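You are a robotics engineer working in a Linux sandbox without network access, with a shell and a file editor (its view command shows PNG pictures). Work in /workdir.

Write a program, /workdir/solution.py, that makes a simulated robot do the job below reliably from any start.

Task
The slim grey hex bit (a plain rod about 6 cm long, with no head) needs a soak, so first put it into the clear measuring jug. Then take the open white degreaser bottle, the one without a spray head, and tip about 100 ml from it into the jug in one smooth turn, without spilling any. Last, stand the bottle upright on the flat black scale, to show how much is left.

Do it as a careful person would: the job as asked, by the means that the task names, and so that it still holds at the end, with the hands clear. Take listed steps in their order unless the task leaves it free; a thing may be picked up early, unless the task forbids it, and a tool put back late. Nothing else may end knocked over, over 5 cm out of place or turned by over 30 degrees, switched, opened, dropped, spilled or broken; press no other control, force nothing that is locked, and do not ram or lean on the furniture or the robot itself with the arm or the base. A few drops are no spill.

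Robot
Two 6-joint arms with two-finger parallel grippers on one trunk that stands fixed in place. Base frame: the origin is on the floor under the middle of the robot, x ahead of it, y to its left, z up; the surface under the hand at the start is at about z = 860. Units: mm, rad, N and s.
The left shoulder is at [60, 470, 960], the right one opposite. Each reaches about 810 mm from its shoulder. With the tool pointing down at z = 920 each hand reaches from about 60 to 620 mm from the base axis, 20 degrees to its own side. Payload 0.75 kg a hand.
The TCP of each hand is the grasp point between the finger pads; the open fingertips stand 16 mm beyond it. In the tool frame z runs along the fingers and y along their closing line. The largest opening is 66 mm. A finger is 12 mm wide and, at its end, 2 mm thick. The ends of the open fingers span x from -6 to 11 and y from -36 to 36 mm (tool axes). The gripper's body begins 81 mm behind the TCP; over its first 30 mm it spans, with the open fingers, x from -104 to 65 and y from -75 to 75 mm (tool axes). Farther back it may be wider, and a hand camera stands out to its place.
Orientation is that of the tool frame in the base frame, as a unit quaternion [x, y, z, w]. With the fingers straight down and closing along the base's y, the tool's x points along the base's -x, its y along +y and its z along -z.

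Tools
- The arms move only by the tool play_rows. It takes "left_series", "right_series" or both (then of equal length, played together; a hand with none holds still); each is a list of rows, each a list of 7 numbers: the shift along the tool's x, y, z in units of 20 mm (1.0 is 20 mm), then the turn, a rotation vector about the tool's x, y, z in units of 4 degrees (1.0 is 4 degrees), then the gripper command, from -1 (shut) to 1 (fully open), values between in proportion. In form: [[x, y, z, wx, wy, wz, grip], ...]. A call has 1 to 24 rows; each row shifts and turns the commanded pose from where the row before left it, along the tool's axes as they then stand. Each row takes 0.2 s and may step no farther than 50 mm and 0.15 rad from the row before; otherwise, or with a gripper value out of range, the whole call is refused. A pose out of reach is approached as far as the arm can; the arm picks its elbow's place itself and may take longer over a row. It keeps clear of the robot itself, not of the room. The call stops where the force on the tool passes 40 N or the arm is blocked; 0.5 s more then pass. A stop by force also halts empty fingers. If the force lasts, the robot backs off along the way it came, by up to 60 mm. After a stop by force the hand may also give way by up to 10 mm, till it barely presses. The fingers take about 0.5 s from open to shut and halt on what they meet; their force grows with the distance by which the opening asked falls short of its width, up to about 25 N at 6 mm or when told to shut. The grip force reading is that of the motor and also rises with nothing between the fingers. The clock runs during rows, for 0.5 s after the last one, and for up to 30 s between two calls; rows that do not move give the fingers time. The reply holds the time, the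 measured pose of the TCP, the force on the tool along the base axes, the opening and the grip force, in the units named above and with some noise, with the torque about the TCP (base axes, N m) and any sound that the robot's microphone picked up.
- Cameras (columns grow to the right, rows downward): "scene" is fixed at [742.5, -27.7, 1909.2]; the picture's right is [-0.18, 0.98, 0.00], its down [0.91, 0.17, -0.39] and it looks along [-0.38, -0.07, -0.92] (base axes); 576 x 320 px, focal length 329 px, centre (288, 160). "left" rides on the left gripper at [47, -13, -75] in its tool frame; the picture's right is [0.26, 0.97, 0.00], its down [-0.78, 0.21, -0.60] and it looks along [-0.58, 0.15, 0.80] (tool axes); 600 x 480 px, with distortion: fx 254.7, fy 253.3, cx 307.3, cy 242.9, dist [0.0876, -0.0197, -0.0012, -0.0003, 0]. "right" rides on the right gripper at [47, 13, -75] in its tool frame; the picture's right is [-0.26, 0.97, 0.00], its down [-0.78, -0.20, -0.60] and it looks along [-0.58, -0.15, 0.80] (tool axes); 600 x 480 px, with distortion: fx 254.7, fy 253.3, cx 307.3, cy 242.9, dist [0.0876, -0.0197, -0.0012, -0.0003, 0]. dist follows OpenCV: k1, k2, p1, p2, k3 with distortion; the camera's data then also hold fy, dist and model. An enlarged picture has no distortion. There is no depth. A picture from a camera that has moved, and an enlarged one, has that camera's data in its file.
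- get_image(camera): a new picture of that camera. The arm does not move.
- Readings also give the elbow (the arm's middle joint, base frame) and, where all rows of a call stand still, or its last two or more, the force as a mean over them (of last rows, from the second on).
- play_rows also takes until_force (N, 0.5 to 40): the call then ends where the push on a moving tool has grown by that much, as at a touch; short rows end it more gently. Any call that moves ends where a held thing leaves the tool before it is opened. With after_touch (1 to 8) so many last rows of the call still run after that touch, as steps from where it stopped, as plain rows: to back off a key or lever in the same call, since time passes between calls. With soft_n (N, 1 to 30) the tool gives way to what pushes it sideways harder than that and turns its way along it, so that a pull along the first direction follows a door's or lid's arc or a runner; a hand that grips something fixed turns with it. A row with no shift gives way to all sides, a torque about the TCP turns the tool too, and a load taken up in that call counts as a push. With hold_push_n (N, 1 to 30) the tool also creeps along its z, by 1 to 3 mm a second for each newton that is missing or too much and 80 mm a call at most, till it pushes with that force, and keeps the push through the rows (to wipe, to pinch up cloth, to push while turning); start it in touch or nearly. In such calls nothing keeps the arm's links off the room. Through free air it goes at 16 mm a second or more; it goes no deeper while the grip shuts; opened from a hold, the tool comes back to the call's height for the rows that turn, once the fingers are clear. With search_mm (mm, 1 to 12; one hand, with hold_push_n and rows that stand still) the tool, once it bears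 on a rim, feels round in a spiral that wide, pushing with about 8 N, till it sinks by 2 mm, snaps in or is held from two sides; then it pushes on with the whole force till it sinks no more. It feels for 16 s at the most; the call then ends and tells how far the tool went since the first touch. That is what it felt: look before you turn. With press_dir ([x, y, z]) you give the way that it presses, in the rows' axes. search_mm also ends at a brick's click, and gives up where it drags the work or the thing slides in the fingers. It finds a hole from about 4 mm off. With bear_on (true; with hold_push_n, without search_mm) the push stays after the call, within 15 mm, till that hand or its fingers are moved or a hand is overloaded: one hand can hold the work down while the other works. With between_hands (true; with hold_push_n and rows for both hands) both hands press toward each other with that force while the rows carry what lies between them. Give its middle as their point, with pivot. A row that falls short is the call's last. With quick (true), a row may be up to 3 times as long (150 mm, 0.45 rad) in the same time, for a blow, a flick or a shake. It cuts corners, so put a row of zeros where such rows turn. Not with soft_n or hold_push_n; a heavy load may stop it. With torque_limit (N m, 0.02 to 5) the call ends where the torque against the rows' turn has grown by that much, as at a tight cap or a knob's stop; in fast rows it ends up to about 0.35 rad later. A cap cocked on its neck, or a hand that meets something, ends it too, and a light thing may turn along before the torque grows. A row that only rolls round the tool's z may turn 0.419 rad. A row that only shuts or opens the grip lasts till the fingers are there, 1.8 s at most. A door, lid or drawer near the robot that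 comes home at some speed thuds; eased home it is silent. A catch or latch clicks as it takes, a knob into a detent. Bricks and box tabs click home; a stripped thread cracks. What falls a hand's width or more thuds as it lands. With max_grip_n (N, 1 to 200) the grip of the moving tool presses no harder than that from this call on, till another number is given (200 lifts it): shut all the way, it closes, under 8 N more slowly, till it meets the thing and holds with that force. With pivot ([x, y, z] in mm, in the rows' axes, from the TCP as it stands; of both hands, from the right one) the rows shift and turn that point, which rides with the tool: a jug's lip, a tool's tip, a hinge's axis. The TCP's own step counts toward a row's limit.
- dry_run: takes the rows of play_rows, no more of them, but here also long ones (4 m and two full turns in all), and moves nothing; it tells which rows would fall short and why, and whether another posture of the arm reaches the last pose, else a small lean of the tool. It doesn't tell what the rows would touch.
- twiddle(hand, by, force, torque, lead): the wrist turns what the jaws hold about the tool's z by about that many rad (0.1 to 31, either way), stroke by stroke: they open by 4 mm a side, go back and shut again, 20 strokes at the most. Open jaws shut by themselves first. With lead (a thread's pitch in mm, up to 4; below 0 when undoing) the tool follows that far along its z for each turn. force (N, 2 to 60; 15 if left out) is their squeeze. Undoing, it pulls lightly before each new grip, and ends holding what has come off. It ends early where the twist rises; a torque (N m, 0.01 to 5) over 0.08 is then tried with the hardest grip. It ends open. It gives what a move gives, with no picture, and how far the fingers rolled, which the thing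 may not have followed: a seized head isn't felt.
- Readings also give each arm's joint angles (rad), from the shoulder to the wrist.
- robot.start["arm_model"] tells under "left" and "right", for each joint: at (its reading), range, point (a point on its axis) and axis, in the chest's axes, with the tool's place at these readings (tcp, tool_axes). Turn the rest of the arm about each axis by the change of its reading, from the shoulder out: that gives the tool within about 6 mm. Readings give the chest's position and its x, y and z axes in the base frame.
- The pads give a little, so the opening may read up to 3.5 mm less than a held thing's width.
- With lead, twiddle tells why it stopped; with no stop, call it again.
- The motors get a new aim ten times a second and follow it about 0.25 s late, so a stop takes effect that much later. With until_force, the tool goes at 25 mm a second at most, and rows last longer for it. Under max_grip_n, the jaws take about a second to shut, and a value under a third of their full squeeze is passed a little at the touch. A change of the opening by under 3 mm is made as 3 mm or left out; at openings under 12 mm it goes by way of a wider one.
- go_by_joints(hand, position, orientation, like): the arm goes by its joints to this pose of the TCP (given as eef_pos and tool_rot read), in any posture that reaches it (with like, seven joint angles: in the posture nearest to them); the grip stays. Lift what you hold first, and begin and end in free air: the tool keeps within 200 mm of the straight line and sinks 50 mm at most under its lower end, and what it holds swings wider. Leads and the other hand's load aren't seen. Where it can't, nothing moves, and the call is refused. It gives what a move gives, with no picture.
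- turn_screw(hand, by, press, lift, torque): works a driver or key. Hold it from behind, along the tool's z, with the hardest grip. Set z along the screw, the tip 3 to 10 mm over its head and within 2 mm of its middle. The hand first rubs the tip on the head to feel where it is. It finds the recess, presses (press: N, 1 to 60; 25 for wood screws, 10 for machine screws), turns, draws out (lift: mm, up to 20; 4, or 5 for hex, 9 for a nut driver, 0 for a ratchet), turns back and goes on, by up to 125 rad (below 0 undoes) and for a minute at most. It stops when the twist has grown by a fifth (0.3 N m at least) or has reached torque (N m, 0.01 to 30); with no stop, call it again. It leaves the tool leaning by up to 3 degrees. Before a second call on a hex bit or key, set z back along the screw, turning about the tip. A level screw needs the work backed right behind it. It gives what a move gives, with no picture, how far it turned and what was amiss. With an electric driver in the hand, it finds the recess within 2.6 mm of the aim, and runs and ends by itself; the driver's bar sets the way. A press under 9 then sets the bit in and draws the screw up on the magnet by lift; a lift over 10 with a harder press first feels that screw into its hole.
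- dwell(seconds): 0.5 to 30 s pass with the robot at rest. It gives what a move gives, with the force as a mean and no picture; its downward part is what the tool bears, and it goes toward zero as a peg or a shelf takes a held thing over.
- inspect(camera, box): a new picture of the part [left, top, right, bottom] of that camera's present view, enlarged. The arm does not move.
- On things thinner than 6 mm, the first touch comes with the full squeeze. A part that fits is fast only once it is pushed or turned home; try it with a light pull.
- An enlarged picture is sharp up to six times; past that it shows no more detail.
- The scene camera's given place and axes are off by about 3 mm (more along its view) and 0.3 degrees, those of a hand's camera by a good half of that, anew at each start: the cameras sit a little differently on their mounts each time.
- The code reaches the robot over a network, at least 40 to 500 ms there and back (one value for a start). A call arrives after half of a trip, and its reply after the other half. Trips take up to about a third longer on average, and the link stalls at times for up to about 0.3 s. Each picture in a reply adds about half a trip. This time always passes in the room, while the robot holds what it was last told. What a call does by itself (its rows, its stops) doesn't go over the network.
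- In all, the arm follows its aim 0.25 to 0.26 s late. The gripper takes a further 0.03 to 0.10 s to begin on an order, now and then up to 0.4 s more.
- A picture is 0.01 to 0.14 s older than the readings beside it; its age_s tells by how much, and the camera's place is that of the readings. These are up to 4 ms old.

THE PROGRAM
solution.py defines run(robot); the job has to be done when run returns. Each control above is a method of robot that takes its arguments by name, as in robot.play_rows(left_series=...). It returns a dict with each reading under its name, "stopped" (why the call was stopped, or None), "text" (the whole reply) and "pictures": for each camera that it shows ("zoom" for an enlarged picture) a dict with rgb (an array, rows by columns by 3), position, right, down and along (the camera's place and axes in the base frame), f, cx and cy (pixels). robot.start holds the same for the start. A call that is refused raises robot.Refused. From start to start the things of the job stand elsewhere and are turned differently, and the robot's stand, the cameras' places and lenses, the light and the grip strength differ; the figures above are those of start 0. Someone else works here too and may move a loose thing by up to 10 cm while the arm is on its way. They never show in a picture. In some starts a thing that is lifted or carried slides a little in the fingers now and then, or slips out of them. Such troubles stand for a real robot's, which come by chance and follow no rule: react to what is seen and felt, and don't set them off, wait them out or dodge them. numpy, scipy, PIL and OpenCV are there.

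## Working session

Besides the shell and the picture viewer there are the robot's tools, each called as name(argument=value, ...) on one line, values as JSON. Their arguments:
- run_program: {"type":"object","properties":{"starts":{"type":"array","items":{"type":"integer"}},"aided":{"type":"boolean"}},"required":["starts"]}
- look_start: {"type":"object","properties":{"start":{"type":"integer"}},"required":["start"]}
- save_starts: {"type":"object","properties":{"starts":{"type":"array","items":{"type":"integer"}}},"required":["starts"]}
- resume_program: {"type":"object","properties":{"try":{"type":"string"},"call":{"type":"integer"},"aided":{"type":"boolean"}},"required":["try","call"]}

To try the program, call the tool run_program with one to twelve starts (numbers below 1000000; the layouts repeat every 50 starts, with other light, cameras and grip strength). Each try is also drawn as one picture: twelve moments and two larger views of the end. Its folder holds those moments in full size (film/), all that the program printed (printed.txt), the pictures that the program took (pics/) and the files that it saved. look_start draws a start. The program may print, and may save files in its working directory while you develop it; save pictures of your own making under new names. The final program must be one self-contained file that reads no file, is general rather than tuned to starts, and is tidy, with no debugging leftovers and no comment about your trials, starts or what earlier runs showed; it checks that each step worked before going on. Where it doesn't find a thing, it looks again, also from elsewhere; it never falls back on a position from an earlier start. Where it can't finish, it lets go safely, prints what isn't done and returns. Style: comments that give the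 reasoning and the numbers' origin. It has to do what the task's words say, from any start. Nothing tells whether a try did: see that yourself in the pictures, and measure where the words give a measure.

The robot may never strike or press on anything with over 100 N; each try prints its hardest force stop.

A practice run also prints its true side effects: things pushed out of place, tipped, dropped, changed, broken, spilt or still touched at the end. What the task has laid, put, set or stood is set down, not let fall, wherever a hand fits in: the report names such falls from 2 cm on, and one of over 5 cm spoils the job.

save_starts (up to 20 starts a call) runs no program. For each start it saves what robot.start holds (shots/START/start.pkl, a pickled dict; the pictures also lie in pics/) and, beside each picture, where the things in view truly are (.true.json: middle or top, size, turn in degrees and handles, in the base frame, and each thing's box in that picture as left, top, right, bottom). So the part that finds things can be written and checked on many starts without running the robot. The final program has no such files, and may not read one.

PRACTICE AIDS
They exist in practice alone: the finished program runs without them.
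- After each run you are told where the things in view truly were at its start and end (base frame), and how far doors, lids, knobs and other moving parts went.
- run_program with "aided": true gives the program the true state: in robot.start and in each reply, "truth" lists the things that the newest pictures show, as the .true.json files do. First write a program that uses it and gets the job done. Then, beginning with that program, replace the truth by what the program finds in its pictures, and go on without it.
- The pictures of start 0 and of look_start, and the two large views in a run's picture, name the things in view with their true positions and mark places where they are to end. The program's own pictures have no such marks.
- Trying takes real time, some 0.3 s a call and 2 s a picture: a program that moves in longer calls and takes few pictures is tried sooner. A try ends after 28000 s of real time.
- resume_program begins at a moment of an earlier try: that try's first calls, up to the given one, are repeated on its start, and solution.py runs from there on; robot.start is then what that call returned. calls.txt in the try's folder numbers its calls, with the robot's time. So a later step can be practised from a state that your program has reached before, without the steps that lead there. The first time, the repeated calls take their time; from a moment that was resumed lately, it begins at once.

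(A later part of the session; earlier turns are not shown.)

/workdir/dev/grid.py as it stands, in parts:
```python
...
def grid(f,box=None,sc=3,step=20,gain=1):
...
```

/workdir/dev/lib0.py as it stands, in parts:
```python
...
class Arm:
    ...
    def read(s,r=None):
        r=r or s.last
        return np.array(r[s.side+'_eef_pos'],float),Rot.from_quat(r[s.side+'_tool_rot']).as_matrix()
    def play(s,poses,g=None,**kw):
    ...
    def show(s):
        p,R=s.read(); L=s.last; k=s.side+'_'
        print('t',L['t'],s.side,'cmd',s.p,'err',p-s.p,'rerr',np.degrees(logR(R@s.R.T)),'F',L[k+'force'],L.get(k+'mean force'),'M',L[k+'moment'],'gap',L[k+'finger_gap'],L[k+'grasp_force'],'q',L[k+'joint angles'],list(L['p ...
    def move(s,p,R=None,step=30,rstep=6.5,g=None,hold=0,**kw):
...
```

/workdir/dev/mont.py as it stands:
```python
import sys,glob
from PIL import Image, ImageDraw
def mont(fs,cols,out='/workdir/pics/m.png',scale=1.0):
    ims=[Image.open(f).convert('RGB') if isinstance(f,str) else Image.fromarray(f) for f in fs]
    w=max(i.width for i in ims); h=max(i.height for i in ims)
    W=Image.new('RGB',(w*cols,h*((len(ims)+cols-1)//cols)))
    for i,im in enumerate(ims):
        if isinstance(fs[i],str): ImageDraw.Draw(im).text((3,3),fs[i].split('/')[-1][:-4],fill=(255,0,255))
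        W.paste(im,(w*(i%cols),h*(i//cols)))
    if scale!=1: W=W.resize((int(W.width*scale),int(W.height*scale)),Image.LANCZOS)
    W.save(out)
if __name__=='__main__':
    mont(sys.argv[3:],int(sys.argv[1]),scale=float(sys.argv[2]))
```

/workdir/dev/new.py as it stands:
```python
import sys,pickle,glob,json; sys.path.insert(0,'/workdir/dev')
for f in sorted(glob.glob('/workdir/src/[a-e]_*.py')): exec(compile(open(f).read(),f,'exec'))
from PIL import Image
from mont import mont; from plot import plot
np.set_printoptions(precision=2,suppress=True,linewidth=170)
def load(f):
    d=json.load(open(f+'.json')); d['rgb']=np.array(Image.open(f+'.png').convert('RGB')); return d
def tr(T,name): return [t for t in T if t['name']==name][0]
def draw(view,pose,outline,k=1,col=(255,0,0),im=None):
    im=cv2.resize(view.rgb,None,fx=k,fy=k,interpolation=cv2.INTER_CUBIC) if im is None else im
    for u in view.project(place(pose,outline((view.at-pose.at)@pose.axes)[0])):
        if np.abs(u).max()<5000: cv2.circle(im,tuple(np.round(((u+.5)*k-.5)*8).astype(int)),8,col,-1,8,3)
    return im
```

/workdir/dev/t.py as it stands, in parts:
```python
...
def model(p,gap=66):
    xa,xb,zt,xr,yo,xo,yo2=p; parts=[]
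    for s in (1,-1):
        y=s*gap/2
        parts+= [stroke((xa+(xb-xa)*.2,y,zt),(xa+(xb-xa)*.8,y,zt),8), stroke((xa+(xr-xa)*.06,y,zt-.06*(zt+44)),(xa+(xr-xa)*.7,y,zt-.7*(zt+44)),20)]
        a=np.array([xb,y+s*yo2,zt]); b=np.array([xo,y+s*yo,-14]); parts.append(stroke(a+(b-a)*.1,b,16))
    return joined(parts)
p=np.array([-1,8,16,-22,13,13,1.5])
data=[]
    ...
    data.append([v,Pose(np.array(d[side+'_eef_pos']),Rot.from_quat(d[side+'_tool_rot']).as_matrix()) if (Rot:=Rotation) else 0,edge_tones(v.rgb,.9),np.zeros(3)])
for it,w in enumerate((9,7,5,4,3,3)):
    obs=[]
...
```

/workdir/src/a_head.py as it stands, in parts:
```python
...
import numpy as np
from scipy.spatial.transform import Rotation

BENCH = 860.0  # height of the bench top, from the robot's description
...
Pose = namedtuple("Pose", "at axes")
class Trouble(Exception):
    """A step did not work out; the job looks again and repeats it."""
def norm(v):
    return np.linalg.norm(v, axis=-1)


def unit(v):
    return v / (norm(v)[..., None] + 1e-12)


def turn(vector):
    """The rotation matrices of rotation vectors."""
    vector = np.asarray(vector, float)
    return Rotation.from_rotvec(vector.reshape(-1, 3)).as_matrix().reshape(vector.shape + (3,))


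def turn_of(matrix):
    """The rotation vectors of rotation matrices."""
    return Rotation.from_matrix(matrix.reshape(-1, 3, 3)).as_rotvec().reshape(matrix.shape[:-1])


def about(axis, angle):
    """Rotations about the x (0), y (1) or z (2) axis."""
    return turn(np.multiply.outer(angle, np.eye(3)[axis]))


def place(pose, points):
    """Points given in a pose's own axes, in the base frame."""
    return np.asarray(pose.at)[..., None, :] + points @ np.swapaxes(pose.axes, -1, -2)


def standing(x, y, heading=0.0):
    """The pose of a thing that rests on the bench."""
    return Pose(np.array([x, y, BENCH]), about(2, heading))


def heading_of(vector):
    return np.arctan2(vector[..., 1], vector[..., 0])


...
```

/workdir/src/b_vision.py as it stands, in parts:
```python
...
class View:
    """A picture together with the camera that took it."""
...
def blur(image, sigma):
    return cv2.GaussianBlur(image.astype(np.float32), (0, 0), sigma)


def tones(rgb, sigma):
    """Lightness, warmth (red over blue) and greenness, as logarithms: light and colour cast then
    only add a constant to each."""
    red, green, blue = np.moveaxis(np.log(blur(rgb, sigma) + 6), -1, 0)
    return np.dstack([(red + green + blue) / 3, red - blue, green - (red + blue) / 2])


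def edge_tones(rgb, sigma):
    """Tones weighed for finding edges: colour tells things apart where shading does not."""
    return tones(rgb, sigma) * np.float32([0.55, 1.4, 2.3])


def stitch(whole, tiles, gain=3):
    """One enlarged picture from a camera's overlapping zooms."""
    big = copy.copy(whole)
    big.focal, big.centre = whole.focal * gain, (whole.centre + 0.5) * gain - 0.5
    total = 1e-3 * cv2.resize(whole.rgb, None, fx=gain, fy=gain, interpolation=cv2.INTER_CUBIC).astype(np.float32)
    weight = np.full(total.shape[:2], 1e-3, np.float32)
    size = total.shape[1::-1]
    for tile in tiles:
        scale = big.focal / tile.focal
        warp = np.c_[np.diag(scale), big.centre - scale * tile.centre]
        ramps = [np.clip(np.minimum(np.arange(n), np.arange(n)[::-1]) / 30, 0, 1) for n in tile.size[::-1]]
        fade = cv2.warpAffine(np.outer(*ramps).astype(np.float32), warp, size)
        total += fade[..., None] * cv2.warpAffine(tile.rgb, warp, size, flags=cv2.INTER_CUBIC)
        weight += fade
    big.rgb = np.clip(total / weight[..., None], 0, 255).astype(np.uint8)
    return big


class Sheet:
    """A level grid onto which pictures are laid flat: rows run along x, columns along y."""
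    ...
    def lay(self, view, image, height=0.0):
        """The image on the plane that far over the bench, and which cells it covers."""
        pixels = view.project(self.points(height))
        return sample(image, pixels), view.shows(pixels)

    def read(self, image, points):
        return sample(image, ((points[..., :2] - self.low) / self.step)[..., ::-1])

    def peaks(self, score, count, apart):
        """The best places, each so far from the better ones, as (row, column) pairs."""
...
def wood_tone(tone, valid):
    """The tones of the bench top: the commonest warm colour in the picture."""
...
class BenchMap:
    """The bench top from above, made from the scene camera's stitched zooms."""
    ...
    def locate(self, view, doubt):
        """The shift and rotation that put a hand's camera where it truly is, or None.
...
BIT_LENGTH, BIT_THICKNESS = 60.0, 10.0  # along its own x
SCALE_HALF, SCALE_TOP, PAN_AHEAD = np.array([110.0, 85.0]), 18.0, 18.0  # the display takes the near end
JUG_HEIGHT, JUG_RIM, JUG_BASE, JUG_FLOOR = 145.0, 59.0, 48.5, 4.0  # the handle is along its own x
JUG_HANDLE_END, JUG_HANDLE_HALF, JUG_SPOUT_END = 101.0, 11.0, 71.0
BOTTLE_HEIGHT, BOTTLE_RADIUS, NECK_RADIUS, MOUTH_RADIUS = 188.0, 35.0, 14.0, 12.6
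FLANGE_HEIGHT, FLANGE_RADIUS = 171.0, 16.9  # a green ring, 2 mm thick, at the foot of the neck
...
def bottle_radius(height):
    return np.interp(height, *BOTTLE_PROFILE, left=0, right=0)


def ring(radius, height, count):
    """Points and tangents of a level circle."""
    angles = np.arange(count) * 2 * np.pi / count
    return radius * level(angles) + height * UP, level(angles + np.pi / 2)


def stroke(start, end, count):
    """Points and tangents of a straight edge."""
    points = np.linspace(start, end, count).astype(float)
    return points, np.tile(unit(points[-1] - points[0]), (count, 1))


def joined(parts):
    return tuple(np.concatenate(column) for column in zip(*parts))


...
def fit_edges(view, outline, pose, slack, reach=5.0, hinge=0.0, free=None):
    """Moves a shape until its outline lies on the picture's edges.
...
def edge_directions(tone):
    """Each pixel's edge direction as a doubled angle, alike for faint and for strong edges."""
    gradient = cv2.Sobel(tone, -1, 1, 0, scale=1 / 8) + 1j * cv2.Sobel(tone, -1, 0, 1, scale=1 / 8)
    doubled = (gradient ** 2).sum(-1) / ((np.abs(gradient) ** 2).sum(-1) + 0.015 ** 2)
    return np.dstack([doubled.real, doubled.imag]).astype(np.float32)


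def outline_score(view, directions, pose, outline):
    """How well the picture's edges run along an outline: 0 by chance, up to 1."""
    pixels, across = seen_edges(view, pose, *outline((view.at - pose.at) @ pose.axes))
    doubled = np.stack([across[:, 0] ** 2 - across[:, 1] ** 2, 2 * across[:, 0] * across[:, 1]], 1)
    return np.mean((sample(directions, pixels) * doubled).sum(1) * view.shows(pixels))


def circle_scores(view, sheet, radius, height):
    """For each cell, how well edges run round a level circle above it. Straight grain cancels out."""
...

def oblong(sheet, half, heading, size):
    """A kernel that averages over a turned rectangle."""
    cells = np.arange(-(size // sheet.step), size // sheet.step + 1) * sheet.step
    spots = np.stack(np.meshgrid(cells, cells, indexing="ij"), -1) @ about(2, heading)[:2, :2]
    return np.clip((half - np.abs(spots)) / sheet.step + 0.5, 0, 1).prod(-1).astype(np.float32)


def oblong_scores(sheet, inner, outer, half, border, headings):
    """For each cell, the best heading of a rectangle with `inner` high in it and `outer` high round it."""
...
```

View /workdir/pics/m.png

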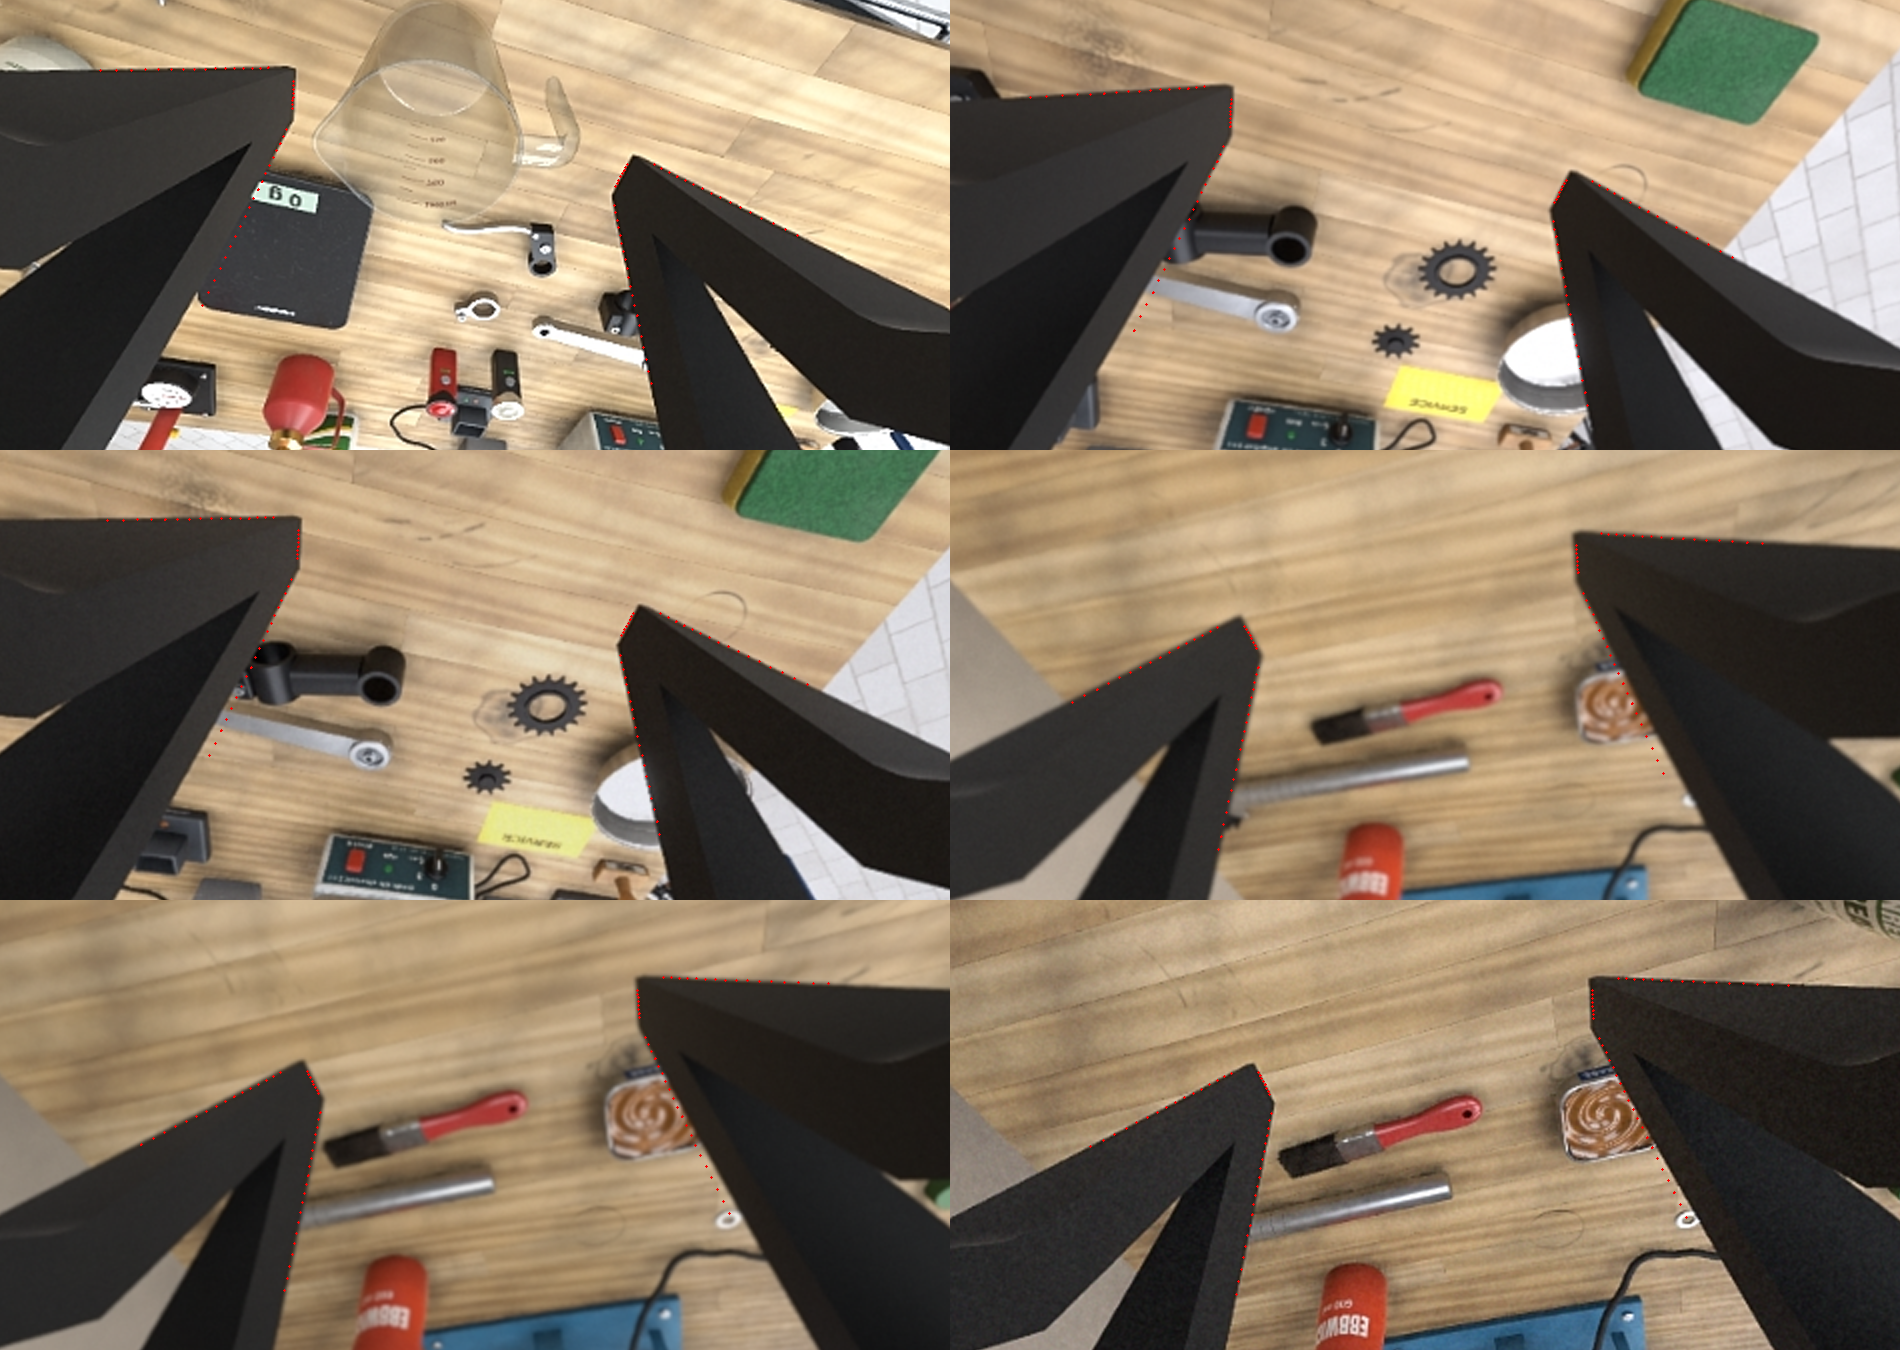

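```bash
cd /workdir; python3 - <<'EOF'
s=open('dev/t.py').read()
s=s.replace("xa,xb,zt,xr,yo,xo,yo2=p","xa,xb,zt,xr,yo,xo,yo2,yr=p").replace("(xa+(xr-xa)*.06,y,zt","(xa+(xr-xa)*.06,y+s*yr*.06,zt").replace("(xa+(xr-xa)*.7,y,zt","(xa+(xr-xa)*.7,y+s*yr*.7,zt")
s=s.replace("[-1,8,16,-22,13,13,1.5]","[-1,8,16,-19,14.5,14,2,2]").replace(":7]",":8]").replace("[7:]","[8:]").replace("(9,7,5,4,3,3)","(9,7,5,4,3,3,3)")
open('dev/t.py','w').write(s)
EOF
python3 dev/t.py
```

```text
[ -1.54   7.82  15.79 -21.08  15.48  13.96   2.75   4.73] [1.16 1.07 1.06] 0.2471421477214759
[ -1.47   7.79  15.83 -22.2   15.83  13.91   3.     5.49] [1.29 1.1  1.18] 0.18178944044135303
[ -1.52   7.57  15.87 -22.92  16.31  13.72   3.53   5.81] [1.3  1.1  1.23] 0.16463686871901012
[ -1.49   7.56  15.88 -22.92  16.25  13.78   3.68   5.84] [1.31 1.1  1.22] 0.16554555458399942
[ -1.49   7.58  15.92 -22.94  16.26  13.79   3.64   5.85] [1.31 1.1  1.24] 0.1562968932590637
[ -1.48   7.62  15.91 -22.96  16.27  13.81   3.58   5.87] [1.33 1.1  1.25] 0.1585990274088234
[ -1.46   7.59  15.89 -22.95  16.33  13.8    3.71   5.87] [1.35 1.11 1.23] 0.15750272512607227
[[ 0.81 -1.98  1.36 -0.13 -1.51 -0.1  -0.53 -2.71 -0.62  2.26  0.53  0.6   0.14  0.34  0.77  0.64  1.76  0.72 -2.44 -0.75  1.25 -1.31 -0.05 -2.2  -1.7  -1.69 -1.08
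  -0.79 -0.8   3.15  1.4   2.11 -0.26  1.75 -0.93 -0.38  1.03  1.04  0.17  0.16]
 [-0.86 -0.05  1.34  0.31  0.3  -1.28 -1.6  -1.57  0.92 -0.7   0.61 -1.58  1.1  -0.42  1.15 -1.88 -1.21 -0.09 -0.81 -0.79  0.82 -1.92 -0.49  1.9   0.04 -1.61  0.34
   0.87  0.14 -0.77  0.22 -0.24 -0.18  1.36  0.51  2.28  0.88 -0.42 -2.55 -0.42]
 [ 0.45  1.1  -0.11 -0.71  3.48  2.63 -0.34 -1.06  0.33  0.83 -1.7   0.01  1.03 -1.33  0.35  0.01 -0.53  0.82 -0.72 -0.8  -0.89 -0.77  0.33 -0.16  2.04  1.81 -0.9
  -1.47  0.65  0.71 -0.61 -0.55  2.2  -0.79 -1.38  0.48 -0.71 -2.58 -0.15 -0.98]]
```

```bash
cd /workdir/src; python3 - <<'EOF'
s=open('b_vision.py').read()
s=s.replace('''    total = 1e-3 * cv2.resize(whole.rgb, None, fx=gain, fy=gain, interpolation=cv2.INTER_CUBIC).astype(np.float32)
    weight = np.full(total.shape[:2], 1e-3, np.float32)
''','''    coarse = cv2.resize(whole.rgb, None, fx=gain, fy=gain, interpolation=cv2.INTER_CUBIC).astype(np.float32)
    total, weight = 1e-3 * coarse, np.full(coarse.shape[:2] + (1,), 1e-3, np.float32)
''')
s=s.replace('''        fade = cv2.warpAffine(np.outer(*ramps).astype(np.float32), warp, size)
        total += fade[..., None] * cv2.warpAffine(tile.rgb, warp, size, flags=cv2.INTER_CUBIC)
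        weight += fade
    big.rgb = np.clip(total / weight[..., None], 0, 255).astype(np.uint8)
''','''        fade = cv2.warpAffine(np.outer(*ramps).astype(np.float32), warp, size)[..., None]
        part = fade * cv2.warpAffine(tile.rgb, warp, size, flags=cv2.INTER_CUBIC, borderMode=cv2.BORDER_REPLICATE)
        total += part * (fade * coarse).sum((0, 1)) / part.sum((0, 1))  # each zoom has its own exposure
        weight += fade
    big.rgb = np.clip(total / weight, 0, 255).astype(np.uint8)
''')
s=s.replace("np.array([110.0, 85.0])","np.array([108.0, 83.0])")
a=s.index('def oblong(sheet'); 
s=s[:a]+'''def oblong_scores(sheet, image, half, border, headings):
    """For each cell, how well the image is 1 in a rectangle round it and 0 along all four sides,
    and the rectangle's best heading. The worst end counts, so that a cable is no rod."""
    reach = int((norm(half) + 2 * border) / sheet.step)
    cells = np.arange(-reach, reach + 1) * sheet.step
    scores = []
    for heading in headings:
        spots = np.stack(np.meshgrid(cells, cells, indexing="ij"), -1) @ about(2, heading)[:2, :2]

        def mean_over(middle, size):
            kernel = np.clip((size - np.abs(spots - middle)) / sheet.step + 0.5, 0, 1).prod(-1)
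            return cv2.filter2D(image, -1, kernel / kernel.sum())

        ends = [mean_over((s * (half[0] + border), 0), (border / 2, half[1] + border)) for s in (1, -1)]
        sides = [mean_over((0, s * (half[1] + border)), (half[0], border / 2)) for s in (1, -1)]
        scores.append(mean_over((0, 0), half) - 2 * np.maximum(*ends) - (sides[0] + sides[1]) / 2)
    return np.max(scores, 0), headings[np.argmax(scores, 0)]


def greyness(view, sheet, height):
    """Per cell: 0 for the wood's colour up to 1 for none, and the lightness against the wood's."""
    rgb, valid = sheet.lay(view, view.rgb, height)
    tone = tones(rgb, 0.7)
    wood = wood_tone(tone, valid)
    grey = np.clip((wood[1] - tone[..., 1] - 0.1) / 0.25, 0, 1)  # wood is about 0.5 warmer than grey
    return (grey * valid).astype(np.float32), tone[..., 0] - wood[0]


# Each finder searches an area ((x, y) low, (x, y) high) of the bench and gives a pose or None.

def find_jug(view, area):
    sheet = Sheet(*area, 1)
    score = circle_scores(view, sheet, JUG_RIM, JUG_HEIGHT - 1) + circle_scores(view, sheet, JUG_BASE - 1, 3) / 2
    cell = next(sheet.peaks(score, 1, 0))
    directions = edge_directions(edge_tones(view.rgb, 0.9))
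    jug = max((standing(*sheet.xy[cell], heading) for heading in np.radians(np.arange(0, 360, 3))),
              key=lambda pose: outline_score(view, directions, pose, jug_outline))
    jug, _ = fit_edges(view, jug_outline, jug, (5, 5, 0, 0, 0, 0.1), reach=3)
    NOTE("jug", jug.at, score[cell], outline_score(view, directions, jug, jug_outline))
    return jug if score[cell] > 0.5 and outline_score(view, directions, jug, jug_outline) > 0.35 else None


def find_bottle(view, area):
    """Only the open bottle has a round mouth, ring and shoulder at these heights."""
    sheet = Sheet(*area, 1)
    grey, lightness = greyness(view, sheet, 150)
    circles = (MOUTH_RADIUS + 0.4, BOTTLE_HEIGHT), (FLANGE_RADIUS, FLANGE_HEIGHT), (BOTTLE_RADIUS - 0.3, 130)
    score = blur(grey * (lightness > -0.35), 14) + sum(circle_scores(view, sheet, *c) for c in circles) / 2
    fits = [fit_edges(view, bottle_outline, standing(*sheet.xy[cell]), (5, 5, 0, 0, 0, 0), reach=3, hinge=150)
            for cell in sheet.peaks(score, 3, 40)]
    bottle, share = max(fits, key=lambda fit: fit[1])
    NOTE("bottle", bottle.at, [f[1] for f in fits])
    return bottle if share > 0.55 else None


def find_scale(view, area):
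    sheet = Sheet(*area, 4)
    grey, lightness = greyness(view, sheet, SCALE_TOP)
    dark = np.maximum(0.7 * grey, lightness < -0.7).astype(np.float32)  # its gloss may look light grey
    score, headings = oblong_scores(sheet, dark, SCALE_HALF, 10, np.radians(np.arange(-90, 90, 5)))
    cell = next(sheet.peaks(score, 1, 0))
    scale, share = fit_edges(view, scale_outline, standing(*sheet.xy[cell], headings[cell]),
                             (5, 5, 0, 0, 0, 0.1), reach=8)
    NOTE("scale", scale.at, score[cell], share)
    return scale if score[cell] > 0.3 and share > 0.4 else None


def find_bit(view, area, raised=0.0):
    """The grey rod of the bit's size that lies by itself; a bolt's shank is thinner and fills less."""
    sheet = Sheet(*area, 1)
    grey, _ = greyness(view, sheet, raised + BIT_THICKNESS / 2)
    half = np.array([BIT_LENGTH, BIT_THICKNESS]) / 2
    score, headings = oblong_scores(sheet, grey, half, 5, np.radians(np.arange(-90, 90, 6)))
    cell = next(sheet.peaks(score, 1, 0))
    NOTE("bit", sheet.xy[cell], [score[c] for c in sheet.peaks(score, 3, 40)])
    return standing(*sheet.xy[cell], headings[cell]) if score[cell] > 0.45 else None


def finger_outline(gap):
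    """The dark edges of both fingers as the hand's camera sees them, in the tool's axes."""
    parts = []
    for side in (1, -1):
        for start, end, count in (((0.3, 0, 15.9), (5.8, 0, 15.9), 10),  # the tip
                                  ((-2.8, 0.4, 12.3), (-16.5, 4.1, -26), 16),  # the pad's far edge
                                  ((8.2, 5.0, 12.9), (13.8, 16.3, -14), 16)):  # the finger's back
            ends = (np.array([start, end]) + [0, gap / 2, 0]) * [1, side, 1]
            parts.append(stroke(*ends, count))
    return joined(parts)


'''
open('b_vision.py','w').write(s)
EOF
cat > c_arm.py <<'EOF'
# ----------------------------------------------------------------------------------------- arms

# From robot.start["arm_model"]. Joints: turn, shoulder, elbow, forearm roll, wrist bend, tool roll.
UPPER_ARM, FOREARM, HAND_LENGTH = np.array([60.0, 0.0, 300.0]), 300.0, 200.0
# The wrist stays bent one way, away from the straight posture in which both rolls would race.
JOINT_RANGE = np.array([(-3.05, 3.05), (-1.0, 1.22), (0.40, 3.1), (-3.05, 3.05), (0.16, 2.19), (-3.05, 3.05)]).T
PARKED = np.array([0.0, -0.34, 1.58, 0.0, 1.9, 0.0])  # hand down, 30 cm over the bench, off to its side
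FULL_GAP = 66.0


def arm_points(shoulder, joints):
    """Elbow, wrist and tool pose for joint angles."""
    q = np.moveaxis(joints, -1, 0)
    elbow = shoulder + about(2, q[0]) @ about(1, q[1]) @ UPPER_ARM
    forearm = about(2, q[0]) @ about(1, q[1] + q[2])
    wrist = elbow + FOREARM * forearm[..., 2]
    axes = forearm @ about(2, q[3]) @ about(1, q[4]) @ about(2, q[5])
    return elbow, wrist, Pose(wrist + HAND_LENGTH * axes[..., 2], axes)


def arm_joints(shoulder, pose):
    """Joint angles for tool poses, elbow up. Out of reach the elbow comes out straight, so out of range."""
    wrist = pose.at - HAND_LENGTH * pose.axes[..., 2] - shoulder
    span, upper = norm(wrist), norm(UPPER_ARM)
    slope = np.arctan2(norm(wrist[..., :2]), wrist[..., 2])
    at_shoulder = np.arccos(np.clip((upper ** 2 + span ** 2 - FOREARM ** 2) / (2 * upper * span), -1, 1))
    at_wrist = np.arccos(np.clip((FOREARM ** 2 + span ** 2 - upper ** 2) / (2 * FOREARM * span), -1, 1))
    lean, forearm = slope - at_shoulder - np.arctan2(UPPER_ARM[0], UPPER_ARM[2]), slope + at_wrist
    m = np.swapaxes(about(2, heading_of(wrist)) @ about(1, forearm), -1, -2) @ pose.axes
    return np.stack([heading_of(wrist), lean, forearm - lean, heading_of(m[..., 2]),
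                     np.arccos(np.clip(m[..., 2, 2], -1, 1)), np.arctan2(m[..., 2, 1], -m[..., 2, 0])], -1)


def tool_axes(heading, pitch, roll):
    """A tool that points along a heading and so far below level; at roll 0 its camera is underneath."""
    return about(2, heading) @ about(1, np.pi / 2 + np.asarray(pitch)) @ about(2, roll)


def between(start, end, step=8.0):
    """Poses along the straight way from one pose to another."""
    rotation = turn_of(end.axes @ start.axes.T)
    shares = np.linspace(0, 1, 2 + int(max(norm(end.at - start.at), 150 * norm(rotation)) / step))[:, None]
    return Pose(start.at + shares * (end.at - start.at), turn(shares * rotation) @ start.axes)


def shifted(pose, shift):
    return Pose(pose.at + shift, pose.axes)


class Arm:
    """One arm. Its joints and poses are the true ones: the readings plus offsets found by looking."""

    def __init__(self, robot, side):
        self.robot, self.side = robot, side
        self.shoulder = np.array([60.0, 470.0 if side == "left" else -470.0, 960.0])
        self.reply = robot.start
        self.aim = self.read_pose  # the commanded pose, from which the next row counts
        self.opening = FULL_GAP  # the commanded gap
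        self.offsets = np.zeros(6)
        self.mount = np.zeros(3)  # where the camera truly sits, against its given place, in tool axes
        self.located = False
        # Friction and weight: how far each joint's command must lead it to move it down and up.
        self.lead = np.array([(-3, -42, -10, -7, -5, -5), (3, -3, 3, 5, 4, 5)]) / 1000

    def reading(self, name):
        return self.reply[f"{self.side}_{name}"]

    @property
    def gap(self):
        return self.reading("finger_gap")

    @property
    def read_pose(self):
        return Pose(np.array(self.reading("eef_pos"), float), Rotation.from_quat(self.reading("tool_rot")).as_matrix())

    @property
    def joints(self):
        return self.solve(self.read_pose) + self.offsets

    @property
    def pose(self):
        return self.tool(self.joints)

    def tool(self, joints):
        return arm_points(self.shoulder, joints)[2]

    def solve(self, poses):
        return arm_joints(self.shoulder, poses)

    def reaches(self, joints, spare=0.07):
        """Whether the joints stay in range; the spare is for the command's lead and later corrections."""
        read = joints - self.offsets
        return np.all((read > JOINT_RANGE[0] + spare) & (read < JOINT_RANGE[1] - spare), -1)

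    def can_follow(self, path, spare=0.07):
        return self.reaches(path, spare).all() and np.abs(np.diff(path, axis=0)).max(initial=0) < 0.4

    def correct(self, true_pose):
        """Takes the least change of the offsets that explains where the tool is seen to be."""
        def miss(joints):
            pose = self.tool(joints)
            return np.r_[true_pose.at - pose.at, 200 * turn_of(true_pose.axes @ pose.axes.T)]

        for _ in range(2):
            joints = self.joints
            now = miss(joints)
            slopes = np.stack([(now - miss(joints + d)) * 1e4 for d in np.eye(6) / 1e4], 1)
            self.offsets = self.offsets + np.linalg.solve(slopes.T @ slopes + 900 * np.eye(6), slopes.T @ now)

    def view(self, picture):
        """A picture of this hand, with the camera where it is believed to be."""
        view, read, true = View(picture), self.read_pose, self.pose
        local = (view.at - read.at) @ read.axes + self.mount
        return view.moved(true.at + true.axes @ local - view.at, true.axes @ read.axes.T)

    def play(self, aims, **options):
        """Sends commanded poses as rows. Returns whether a force stopped them."""
        for first in range(0, len(aims), 24):
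            rows = []
            for aim in aims[first:first + 24]:
                shift = (aim.at - self.aim.at) @ self.aim.axes / 20
                rotation = np.degrees(turn_of(self.aim.axes.T @ aim.axes)) / 4
                rows.append([*map(float, shift), *map(float, rotation), 2 * self.opening / FULL_GAP - 1])
                self.aim = aim
            self.reply = self.robot.play_rows(**{f"{self.side}_series": rows}, **options)
            if self.reply["stopped"]:
                NOTE("stopped", self.reply["stopped"])
                self.aim = self.read_pose  # a stop leaves the command where the hand is
                return True
            if np.abs(self.solve(self.aim) - self.solve(self.read_pose))[:3].max() > 0.13:
                self.settle_at(self.solve(self.read_pose))
                raise Trouble(f"the {self.side} arm fell short of its way")
        return False

    def settle_at(self, read_joints):
        """A move by the robot's own planner, after which the command is known again."""
        self.aim = self.tool(read_joints)
        mirror = np.array([-1, 1, 1, -1, 1, -1]) if self.side == "left" else 1
        self.reply = self.robot.go_by_joints(hand=self.side, position=self.aim.at.tolist(),
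                                             orientation=Rotation.from_matrix(self.aim.axes).as_quat().tolist(),
                                             like=np.insert(read_joints * mirror, 2, 0).tolist())

    def follow(self, path, step=25.0, rows=None, **options):
        """Moves along a path of joint angles, easing in and out, by about `step` mm a row at most."""
        if not self.can_follow(path, 0.0):
            raise Trouble(f"the way is out of the {self.side} arm's reach")
        poses = self.tool(path)
        turns = norm(turn_of(poses.axes[1:] @ np.swapaxes(poses.axes[:-1], 1, 2)))
        way = np.r_[0, np.cumsum(np.maximum(norm(np.diff(poses.at, axis=0)), 230 * turns) + 1e-9)]
        count = rows or int(way[-1] / step + min(3, way[-1] / 8)) + 1
        pace = np.minimum(np.minimum(np.arange(count) + 1, count - np.arange(count)), 4)
        stations = np.stack([np.interp(np.cumsum(pace) / pace.sum() * way[-1], way, q) for q in path.T], 1)
        before = self.joints
        lead, aims, heading = self.solve(self.aim) - before + self.offsets, [], np.zeros(6)
        for last, station in zip([before, *stations], stations):
            heading = np.where(np.abs(station - last) > 0.001, np.sign(station - last), heading)
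            wanted = np.where(heading > 0, self.lead[1], np.where(heading < 0, self.lead[0], lead))
            lead = lead + np.clip(wanted - lead, -0.02, 0.02) if len(stations) > 1 else wanted
            aims.append(self.tool(station - self.offsets + lead))
        stopped = self.play(aims, **options)
        if not stopped:  # a joint that has just moved shows the lead that it needs in this posture
            moved = (self.joints - before) * heading > 0.002
            short = (stations[-1] - self.joints) * (heading != 0)
            for j in np.flatnonzero(heading):
                way_up = int(heading[j] > 0)
                change = np.clip(lead[j] + short[j] - self.lead[way_up, j], -0.02, 0.02)
                self.lead[way_up, j] += change
                self.lead[1 - way_up, j] += change / 2 * moved[j]
            LEAD(self, heading, short)
        return stopped

    def go(self, path, step=25.0, rows=None):
        if self.follow(path, step, rows):
            raise Trouble(f"the {self.side} hand was stopped on its way")

    def line_to(self, pose, step=15.0, within=None):
        """Moves the tool straight to a pose; with `within`, creeps on till it is that near."""
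        for _ in range(4 if within else 1):
            self.go(self.solve(between(self.pose, pose)), step)
            if within and norm(self.pose.at - pose.at) < within:
                break
        NOTE("line", self.side, self.pose.at - pose.at, np.degrees(turn_of(self.pose.axes @ pose.axes.T)), _)

    def ease(self):
        """Takes the strain off the joints, which otherwise creep on by some millimetres."""
        self.play([self.tool(self.joints - self.offsets + self.lead.mean(0))])

    def grip(self, opening, **options):
        self.opening = opening
        self.play([self.aim] * 4, **options)


EOF
cat > d_room.py <<'EOF'
# ------------------------------------------------------------------------------- keeping clear

CLUTTER = 50.0  # the small parts on the bench are no higher
CAMERA_AT = np.array([47.0, 13.0, -75.0])  # on the right hand, in tool axes; mirrored on the left
CAMERA_LOOKS = np.array([-0.58, -0.15, 0.80])


def box_points(low, high, spacing=14):
    """Points on the faces of a box, close enough that nothing on the bench fits between them."""
    lines = [np.linspace(a, b, 2 + int((b - a) / spacing)) for a, b in zip(low, high)]
    points = np.stack(np.meshgrid(*lines), -1).reshape(-1, 3)
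    return points[np.any((points == low) | (points == high), axis=1)]


# Rail, motor, cable bracket and the camera (on either side), in tool axes, measured in pictures.
HAND_BODY = np.concatenate([box_points(*box) for box in (
    ((-20, -75, -96), (29, 75, -71)), ((-40, -20, -130), (8, 20, -96)),
    ((-112, -25, -135), (-65, 25, -92)), ((34, -26, -90), (62, 26, -62)))])
# Slices of a finger: z, lowest and highest x, thickness.
FINGER = np.array([(16, -2, 8, 3), (0, -7, 11, 10), (-14, -12, 14, 17), (-30, -18, 22, 22),
                   (-42, -24, 27, 27), (-55, -27, 27, 28)], float)
BOTTLE_SKIN = np.concatenate([ring(bottle_radius(z), z, 14)[0] for z in (*range(2, 135, 14), 140, 155, 172, 188)])


def finger_points(gap):
    return np.array([(x, side * (gap / 2 + out), z) for z, low, high, thick in FINGER
                     for x in (low, (low + high) / 2, high) for out in (0, thick) for side in (1, -1)])


def arm_balls(arm, joints, carried):
    """Centres and radii of balls that make up hand and arm; `carried` are more points in tool axes."""
    elbow, wrist, tool = arm_points(arm.shoulder, joints)
    hand = place(tool, np.r_[HAND_BODY, carried])
    root = tool.at - 125 * tool.axes[..., 2]
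    links = [np.moveaxis(np.linspace(a, b, n), 0, -2) for a, b, n in ((root, wrist, 5), (wrist, elbow, 12))]
    return np.concatenate([hand, *links], -2), np.r_[np.zeros(hand.shape[-2]), [30] * 5, [36] * 12]


def to_segment(radial, height, start, end):
    """The distance to a straight piece of a round body's wall."""
    dr, dz = end[0] - start[0], end[1] - start[1]
    share = np.clip(((radial - start[0]) * dr + (height - start[1]) * dz) / (dr * dr + dz * dz), 0, 1)
    return np.hypot(radial - start[0] - share * dr, height - start[1] - share * dz)


def to_box(points, low, high):
    return norm(np.maximum(np.maximum(low - points, points - high), 0))


# An obstacle is a function that gives the distances of points from it.

def jug_obstacle(jug, hollow=False):
    def distance(points):
        local = (points - jug.at) @ jug.axes
        radial, height = norm(local[..., :2]), local[..., 2]
        wall = to_segment(radial, height, (JUG_BASE, 0), (JUG_RIM, JUG_HEIGHT)) - 1
        handle = to_box(local, np.array([JUG_RIM - 4, -JUG_HANDLE_HALF, 25]),
                        np.array([JUG_HANDLE_END, JUG_HANDLE_HALF, 135]))
        if hollow:
            return np.minimum(wall, handle)
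        inside = radial < JUG_BASE + (JUG_RIM - JUG_BASE) * height / JUG_HEIGHT
        spout = to_box(local, np.array([-JUG_SPOUT_END, -12, 120]), np.array([-JUG_BASE, 12, JUG_HEIGHT]))
        return np.minimum(np.where(inside, height - JUG_HEIGHT, wall), np.minimum(handle, spout))
    return distance


def bottle_obstacle(bottle):
    corners = [(BOTTLE_RADIUS, 0), (BOTTLE_RADIUS, 132), (FLANGE_RADIUS, 164), (FLANGE_RADIUS, BOTTLE_HEIGHT),
               (0, BOTTLE_HEIGHT)]

    def distance(points):
        radial, height = norm((points - bottle.at)[..., :2]), points[..., 2] - bottle.at[2]
        wall = np.min([to_segment(radial, height, a, b) for a, b in zip(corners, corners[1:])], 0)
        return np.where(radial < bottle_radius(height), -wall, wall)
    return distance


def balls_obstacle(centres, radii):
    """The other arm, or all that it sweeps; 15 mm more, as the robot shuns its own parts."""
    tree = cKDTree(centres.reshape(-1, 3))
    sizes = np.r_[np.broadcast_to(radii, centres.shape[:-1]).ravel(), 0]

    def distance(points):
        gaps, nearest = tree.query(points, distance_upper_bound=130)
        return gaps - sizes[nearest] - 15
    return distance


def floor_obstacle(height):
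    return lambda points: points[..., 2] - BENCH - height


def far_side_obstacle(scale):
    """Tall things stand behind the scale, and the camera's mast stands at the robot's middle."""
    return lambda points: np.minimum(scale.at[0] + 135 - points[..., 0], norm(points[..., :2]) - 90)


def clearance(arm, joints, carried, obstacles):
    """For each posture, the least distance of hand, arm and load from the obstacles."""
    centres, radii = arm_balls(arm, joints, carried)
    return np.min([(obstacle(centres) - radii).min(-1) for obstacle in obstacles], 0)


def joint_path(*stations):
    """Evenly through the given postures, in steps that move the hand by about a centimetre."""
    return np.concatenate([np.linspace(a, b, 2 + int(norm((b - a) * [50, 50, 35, 20, 20, 10])))
                           for a, b in zip(stations, stations[1:])])


def free_way(arm, start, goal, carried, obstacles):
    """A path between two postures: direct if that is clear, else with the arm raised at either end."""
    ends = clearance(arm, np.array([start, goal]), carried, obstacles)
    raised = lambda joints, by: np.maximum(joints - [0, by, by / 3, 0, 0, 0], np.minimum(joints, JOINT_RANGE[0] + 0.15))
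    for first, last in sorted(itertools.product((0, 0.2, 0.45, 0.8), repeat=2), key=sum):
        path = joint_path(start, raised(start, first), raised(goal, last), goal)
        gaps, at = clearance(arm, path, carried, obstacles), arm.tool(path).at
        needed = np.minimum(ends[0] + norm(at - at[0]) / 10, ends[1] + norm(at - at[-1]) / 10) - 2
        if np.all(gaps > np.minimum(needed, 30)):
            return path
    return None


def combinations(**choices):
    """Every combination of the choices, as one array for each."""
    return [grid.ravel() for grid in np.meshgrid(*choices.values(), indexing="ij")]


def viewpoints(arm, eyes, target, obstacles):
    """Postures with the camera at one of the eyes and the target in the part of the picture that the
    fingers leave free, as (clearance, joints), the best first."""
    mirror = np.array([1, -1 if arm.side == "left" else 1, 1])
    index, swing, pitch, roll = combinations(
        index=np.arange(len(eyes)), swing=np.radians(np.arange(-180, 180, 20)),
        pitch=np.radians([0, 15, 30, 45, 60, 75, 90]), roll=(0, np.pi))
    axes = tool_axes(heading_of(target - arm.shoulder) + swing, pitch, roll)
    sight = np.einsum("ni,nij->nj", unit(target - eyes[index]), axes)
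    joints = arm.solve(Pose(eyes[index] - axes @ (CAMERA_AT * mirror), axes))
    off = np.degrees(np.arccos(sight @ unit(CAMERA_LOOKS * mirror + [0.15, 0, 0.1])))
    fit = arm.reaches(joints, 0.12) & (off < 17)
    if not fit.any():
        return []
    gaps = clearance(arm, joints[fit], finger_points(FULL_GAP), obstacles)
    merit = np.minimum(gaps, 25) - off[fit] / 3 - norm(joints[fit] - PARKED)
    return [(gaps[k], joints[fit][k]) for k in np.argsort(-merit) if gaps[k] > 8]


EOF
sed -i 's/^from scipy.spatial.transform import Rotation/from scipy.spatial import cKDTree\nfrom scipy.spatial.transform import Rotation/' a_head.py
cd /workdir; cat >> dev/new.py <<'EOF'
def NOTE(*a): print('   ',*[np.round(x,2) if not isinstance(x,str) else x for x in a])
def LEAD(*a): pass
EOF
cat > dev/t.py <<'EOF'
exec(open('dev/new.py').read())
for s in (50,52,4,57,8,19):
    D=pickle.load(open(f'runs/013_start{s}/data.pkl','rb')); t0=time.time(); V=stitch(View(D['scene']),[View(t) for t in D['tiles']]); T=D['truth']
    A=((180,-520),(840,480)); print(s); find_scale(V,A); find_bit(V,((180,-450),(700,400))); print('%.1f'%(time.time()-t0)); M=BenchMap(V)
    for h in D['hand']:
        if h['tag'] not in('jug1','jug2','jugR','bot1','bot3','scaleL'): continue
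        v=View(h['pic']); r=M.locate(v,1); v=v.moved(*r); print('  ',h['tag'],r[0],end='')
        near=lambda n,k,d:(np.array(tr(T,n)[k][:2])-d,np.array(tr(T,n)[k][:2])+d)
        if h['tag'][:3]=='jug': find_jug(v,near('jug','top',180))
        if h['tag'][:3]=='bot': find_bottle(v,near('degreaser bottle','centre',150))
        if h['tag'][:3]=='sca': find_scale(v,near('kitchen scale pan','top',250))
EOF
python3 dev/t.py
```

```text
50
    scale [618.87  51.37 860.  ] 0.94 0.56
    bit [355 -49] [0.8  0.5  0.44]
4.1
   jug1 [-3.58 -7.98 -2.51]    jug [366.95 157.84 860.  ] 0.69 0.54
   jug2 [-4.61 -7.63 -3.34]    jug [366.79 158.54 860.  ] 0.7 0.6
   scaleL [-18.09 -14.73   0.92]    scale [644.21  36.73 860.  ] 0.31 0.15
   bot1 [-1.93  0.23 -2.86]    bottle [ 477.14 -134.82  860.  ] [0.85 0.26 0.29]
   bot3 [-4.41  3.13 -2.52]    bottle [ 475.29 -133.46  860.  ] [0.95 0.24 0.21]
   jugR [-6.2   1.53 -2.6 ]    jug [368.79 158.08 860.  ] 0.69 0.56
52
    scale [567.17  43.04 860.  ] 0.95 1.0
    bit [305 -54] [0.84 0.48 0.37]
4.1
   jug1 [ 0.28 -3.82 -2.46]    jug [361.51 187.39 860.  ] 0.81 0.63
   jug2 [ 0.47 -4.25  0.01]    jug [361.99 187.88 860.  ] 0.75 0.6
   scaleL [ 11.72  22.76 -11.86]    scale [590.47  22.09 860.  ] 0.52 0.56
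   bot1 [ 3.55 -4.22 -0.22]    bottle [ 301.02 -132.05  860.  ] [0.87 0.19 0.26]
   bot3 [ 3.98 -5.06 -1.57]    bottle [ 301.48 -131.95  860.  ] [0.86 0.17 0.09]
   jugR [ 5.94 -8.24 -3.11]    jug [360.27 189.29 860.  ] 0.79 0.58
4
    scale [671.8  151.77 860.  ] 0.83 0.5
    bit [407  54] [0.82 0.24 0.23]
4.1
   jug1 [1.33 6.5  3.9 ]    jug [411.36 168.93 860.  ] 0.93 0.77
   jug2 [1.9  6.9  4.44]    jug [409.98 168.09 860.  ] 0.91 0.7
   scaleL [-1.77  9.74 -2.27]    scale [695.27 151.52 860.  ] 0.41 0.38
   bot1 [ 6.37 -8.91 -0.79]    bottle [ 505.31 -152.14  860.  ] [0.69 0.27 0.32]
   bot3 [ 5.39 -7.79 -2.79]    bottle [ 504.63 -151.74  860.  ] [0.74 0.19 0.2 ]
   jugR [10.18 -7.42  0.51]    jug [411.71 168.27 860.  ] 0.63 0.54
57
    scale [569.25 -48.28 860.  ] 0.95 0.62
    bit [ 303 -150] [0.84 0.62 0.58]
4.0
   scaleL [-3.87  0.76  4.33]    scale [588.74 -69.38 860.  ] 0.45 0.23
   bot1 [ 2.55 -7.75  6.21]    bottle [ 438.83 -328.78  860.  ] [0.74 0.2  0.29]
   bot3 [ 4.04 -6.44  6.46]    bottle [ 437.18 -327.75  860.  ] [0.57 0.16 0.13]
   jugR [ 5.91 -5.2   5.96]    jug [339.28  -9.73 860.  ] 0.72 0.59
8
    scale [563.89  52.07 860.  ] 0.92 0.5
    bit [303 -47] [0.84 0.53 0.42]
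4.0
   jug1 [-9.4  -7.71 -4.8 ]    jug [330.1   94.09 860.  ] 0.81 0.54
   jug2 [-9.47 -6.8  -4.26]    jug [330.19  95.23 860.  ] 0.81 0.63
   scaleL [-18.36 -10.59  -1.32]    scale [ 831.89 -109.98  860.  ] 0.27 0.29
   bot1 [-4.97  4.46 -1.11]    bottle [ 308.59 -183.81  860.  ] [0.84 0.1  0.22]
   bot3 [-6.2   4.65 -3.  ]    bottle [ 308.33 -184.27  860.  ] [0.77 0.05 0.16]
   jugR [-6.24  0.81 -3.07]    jug [332.16  93.22 860.  ] 0.75 0.57
19
    scale [623.96  50.28 860.  ] 0.93 0.5
    bit [360 -50] [0.82 0.5  0.48]
3.9
   jug1 [-0.89 -4.83 -0.18]    jug [329.28  37.26 860.  ] 0.83 0.61
   jug2 [-0.93 -3.75 -0.38]    jug [329.46  38.02 860.  ] 0.82 0.59
   scaleL [-5.6  -5.11  1.15]    scale [644.06  33.32 860.  ] 0.35 0.19
   bot1 [ 8.26 -7.66 -2.83]    bottle [ 487.61 -206.77  860.  ] [0.95 0.3  0.26]
   bot3 [ 6.88 -5.91 -3.42]    bottle [ 486.69 -206.26  860.  ] [0.92 0.15 0.1 ]
   jugR [ 9.63 -6.89 -2.1 ]    jug [327.2   38.04 860.  ] 0.89 0.57
```

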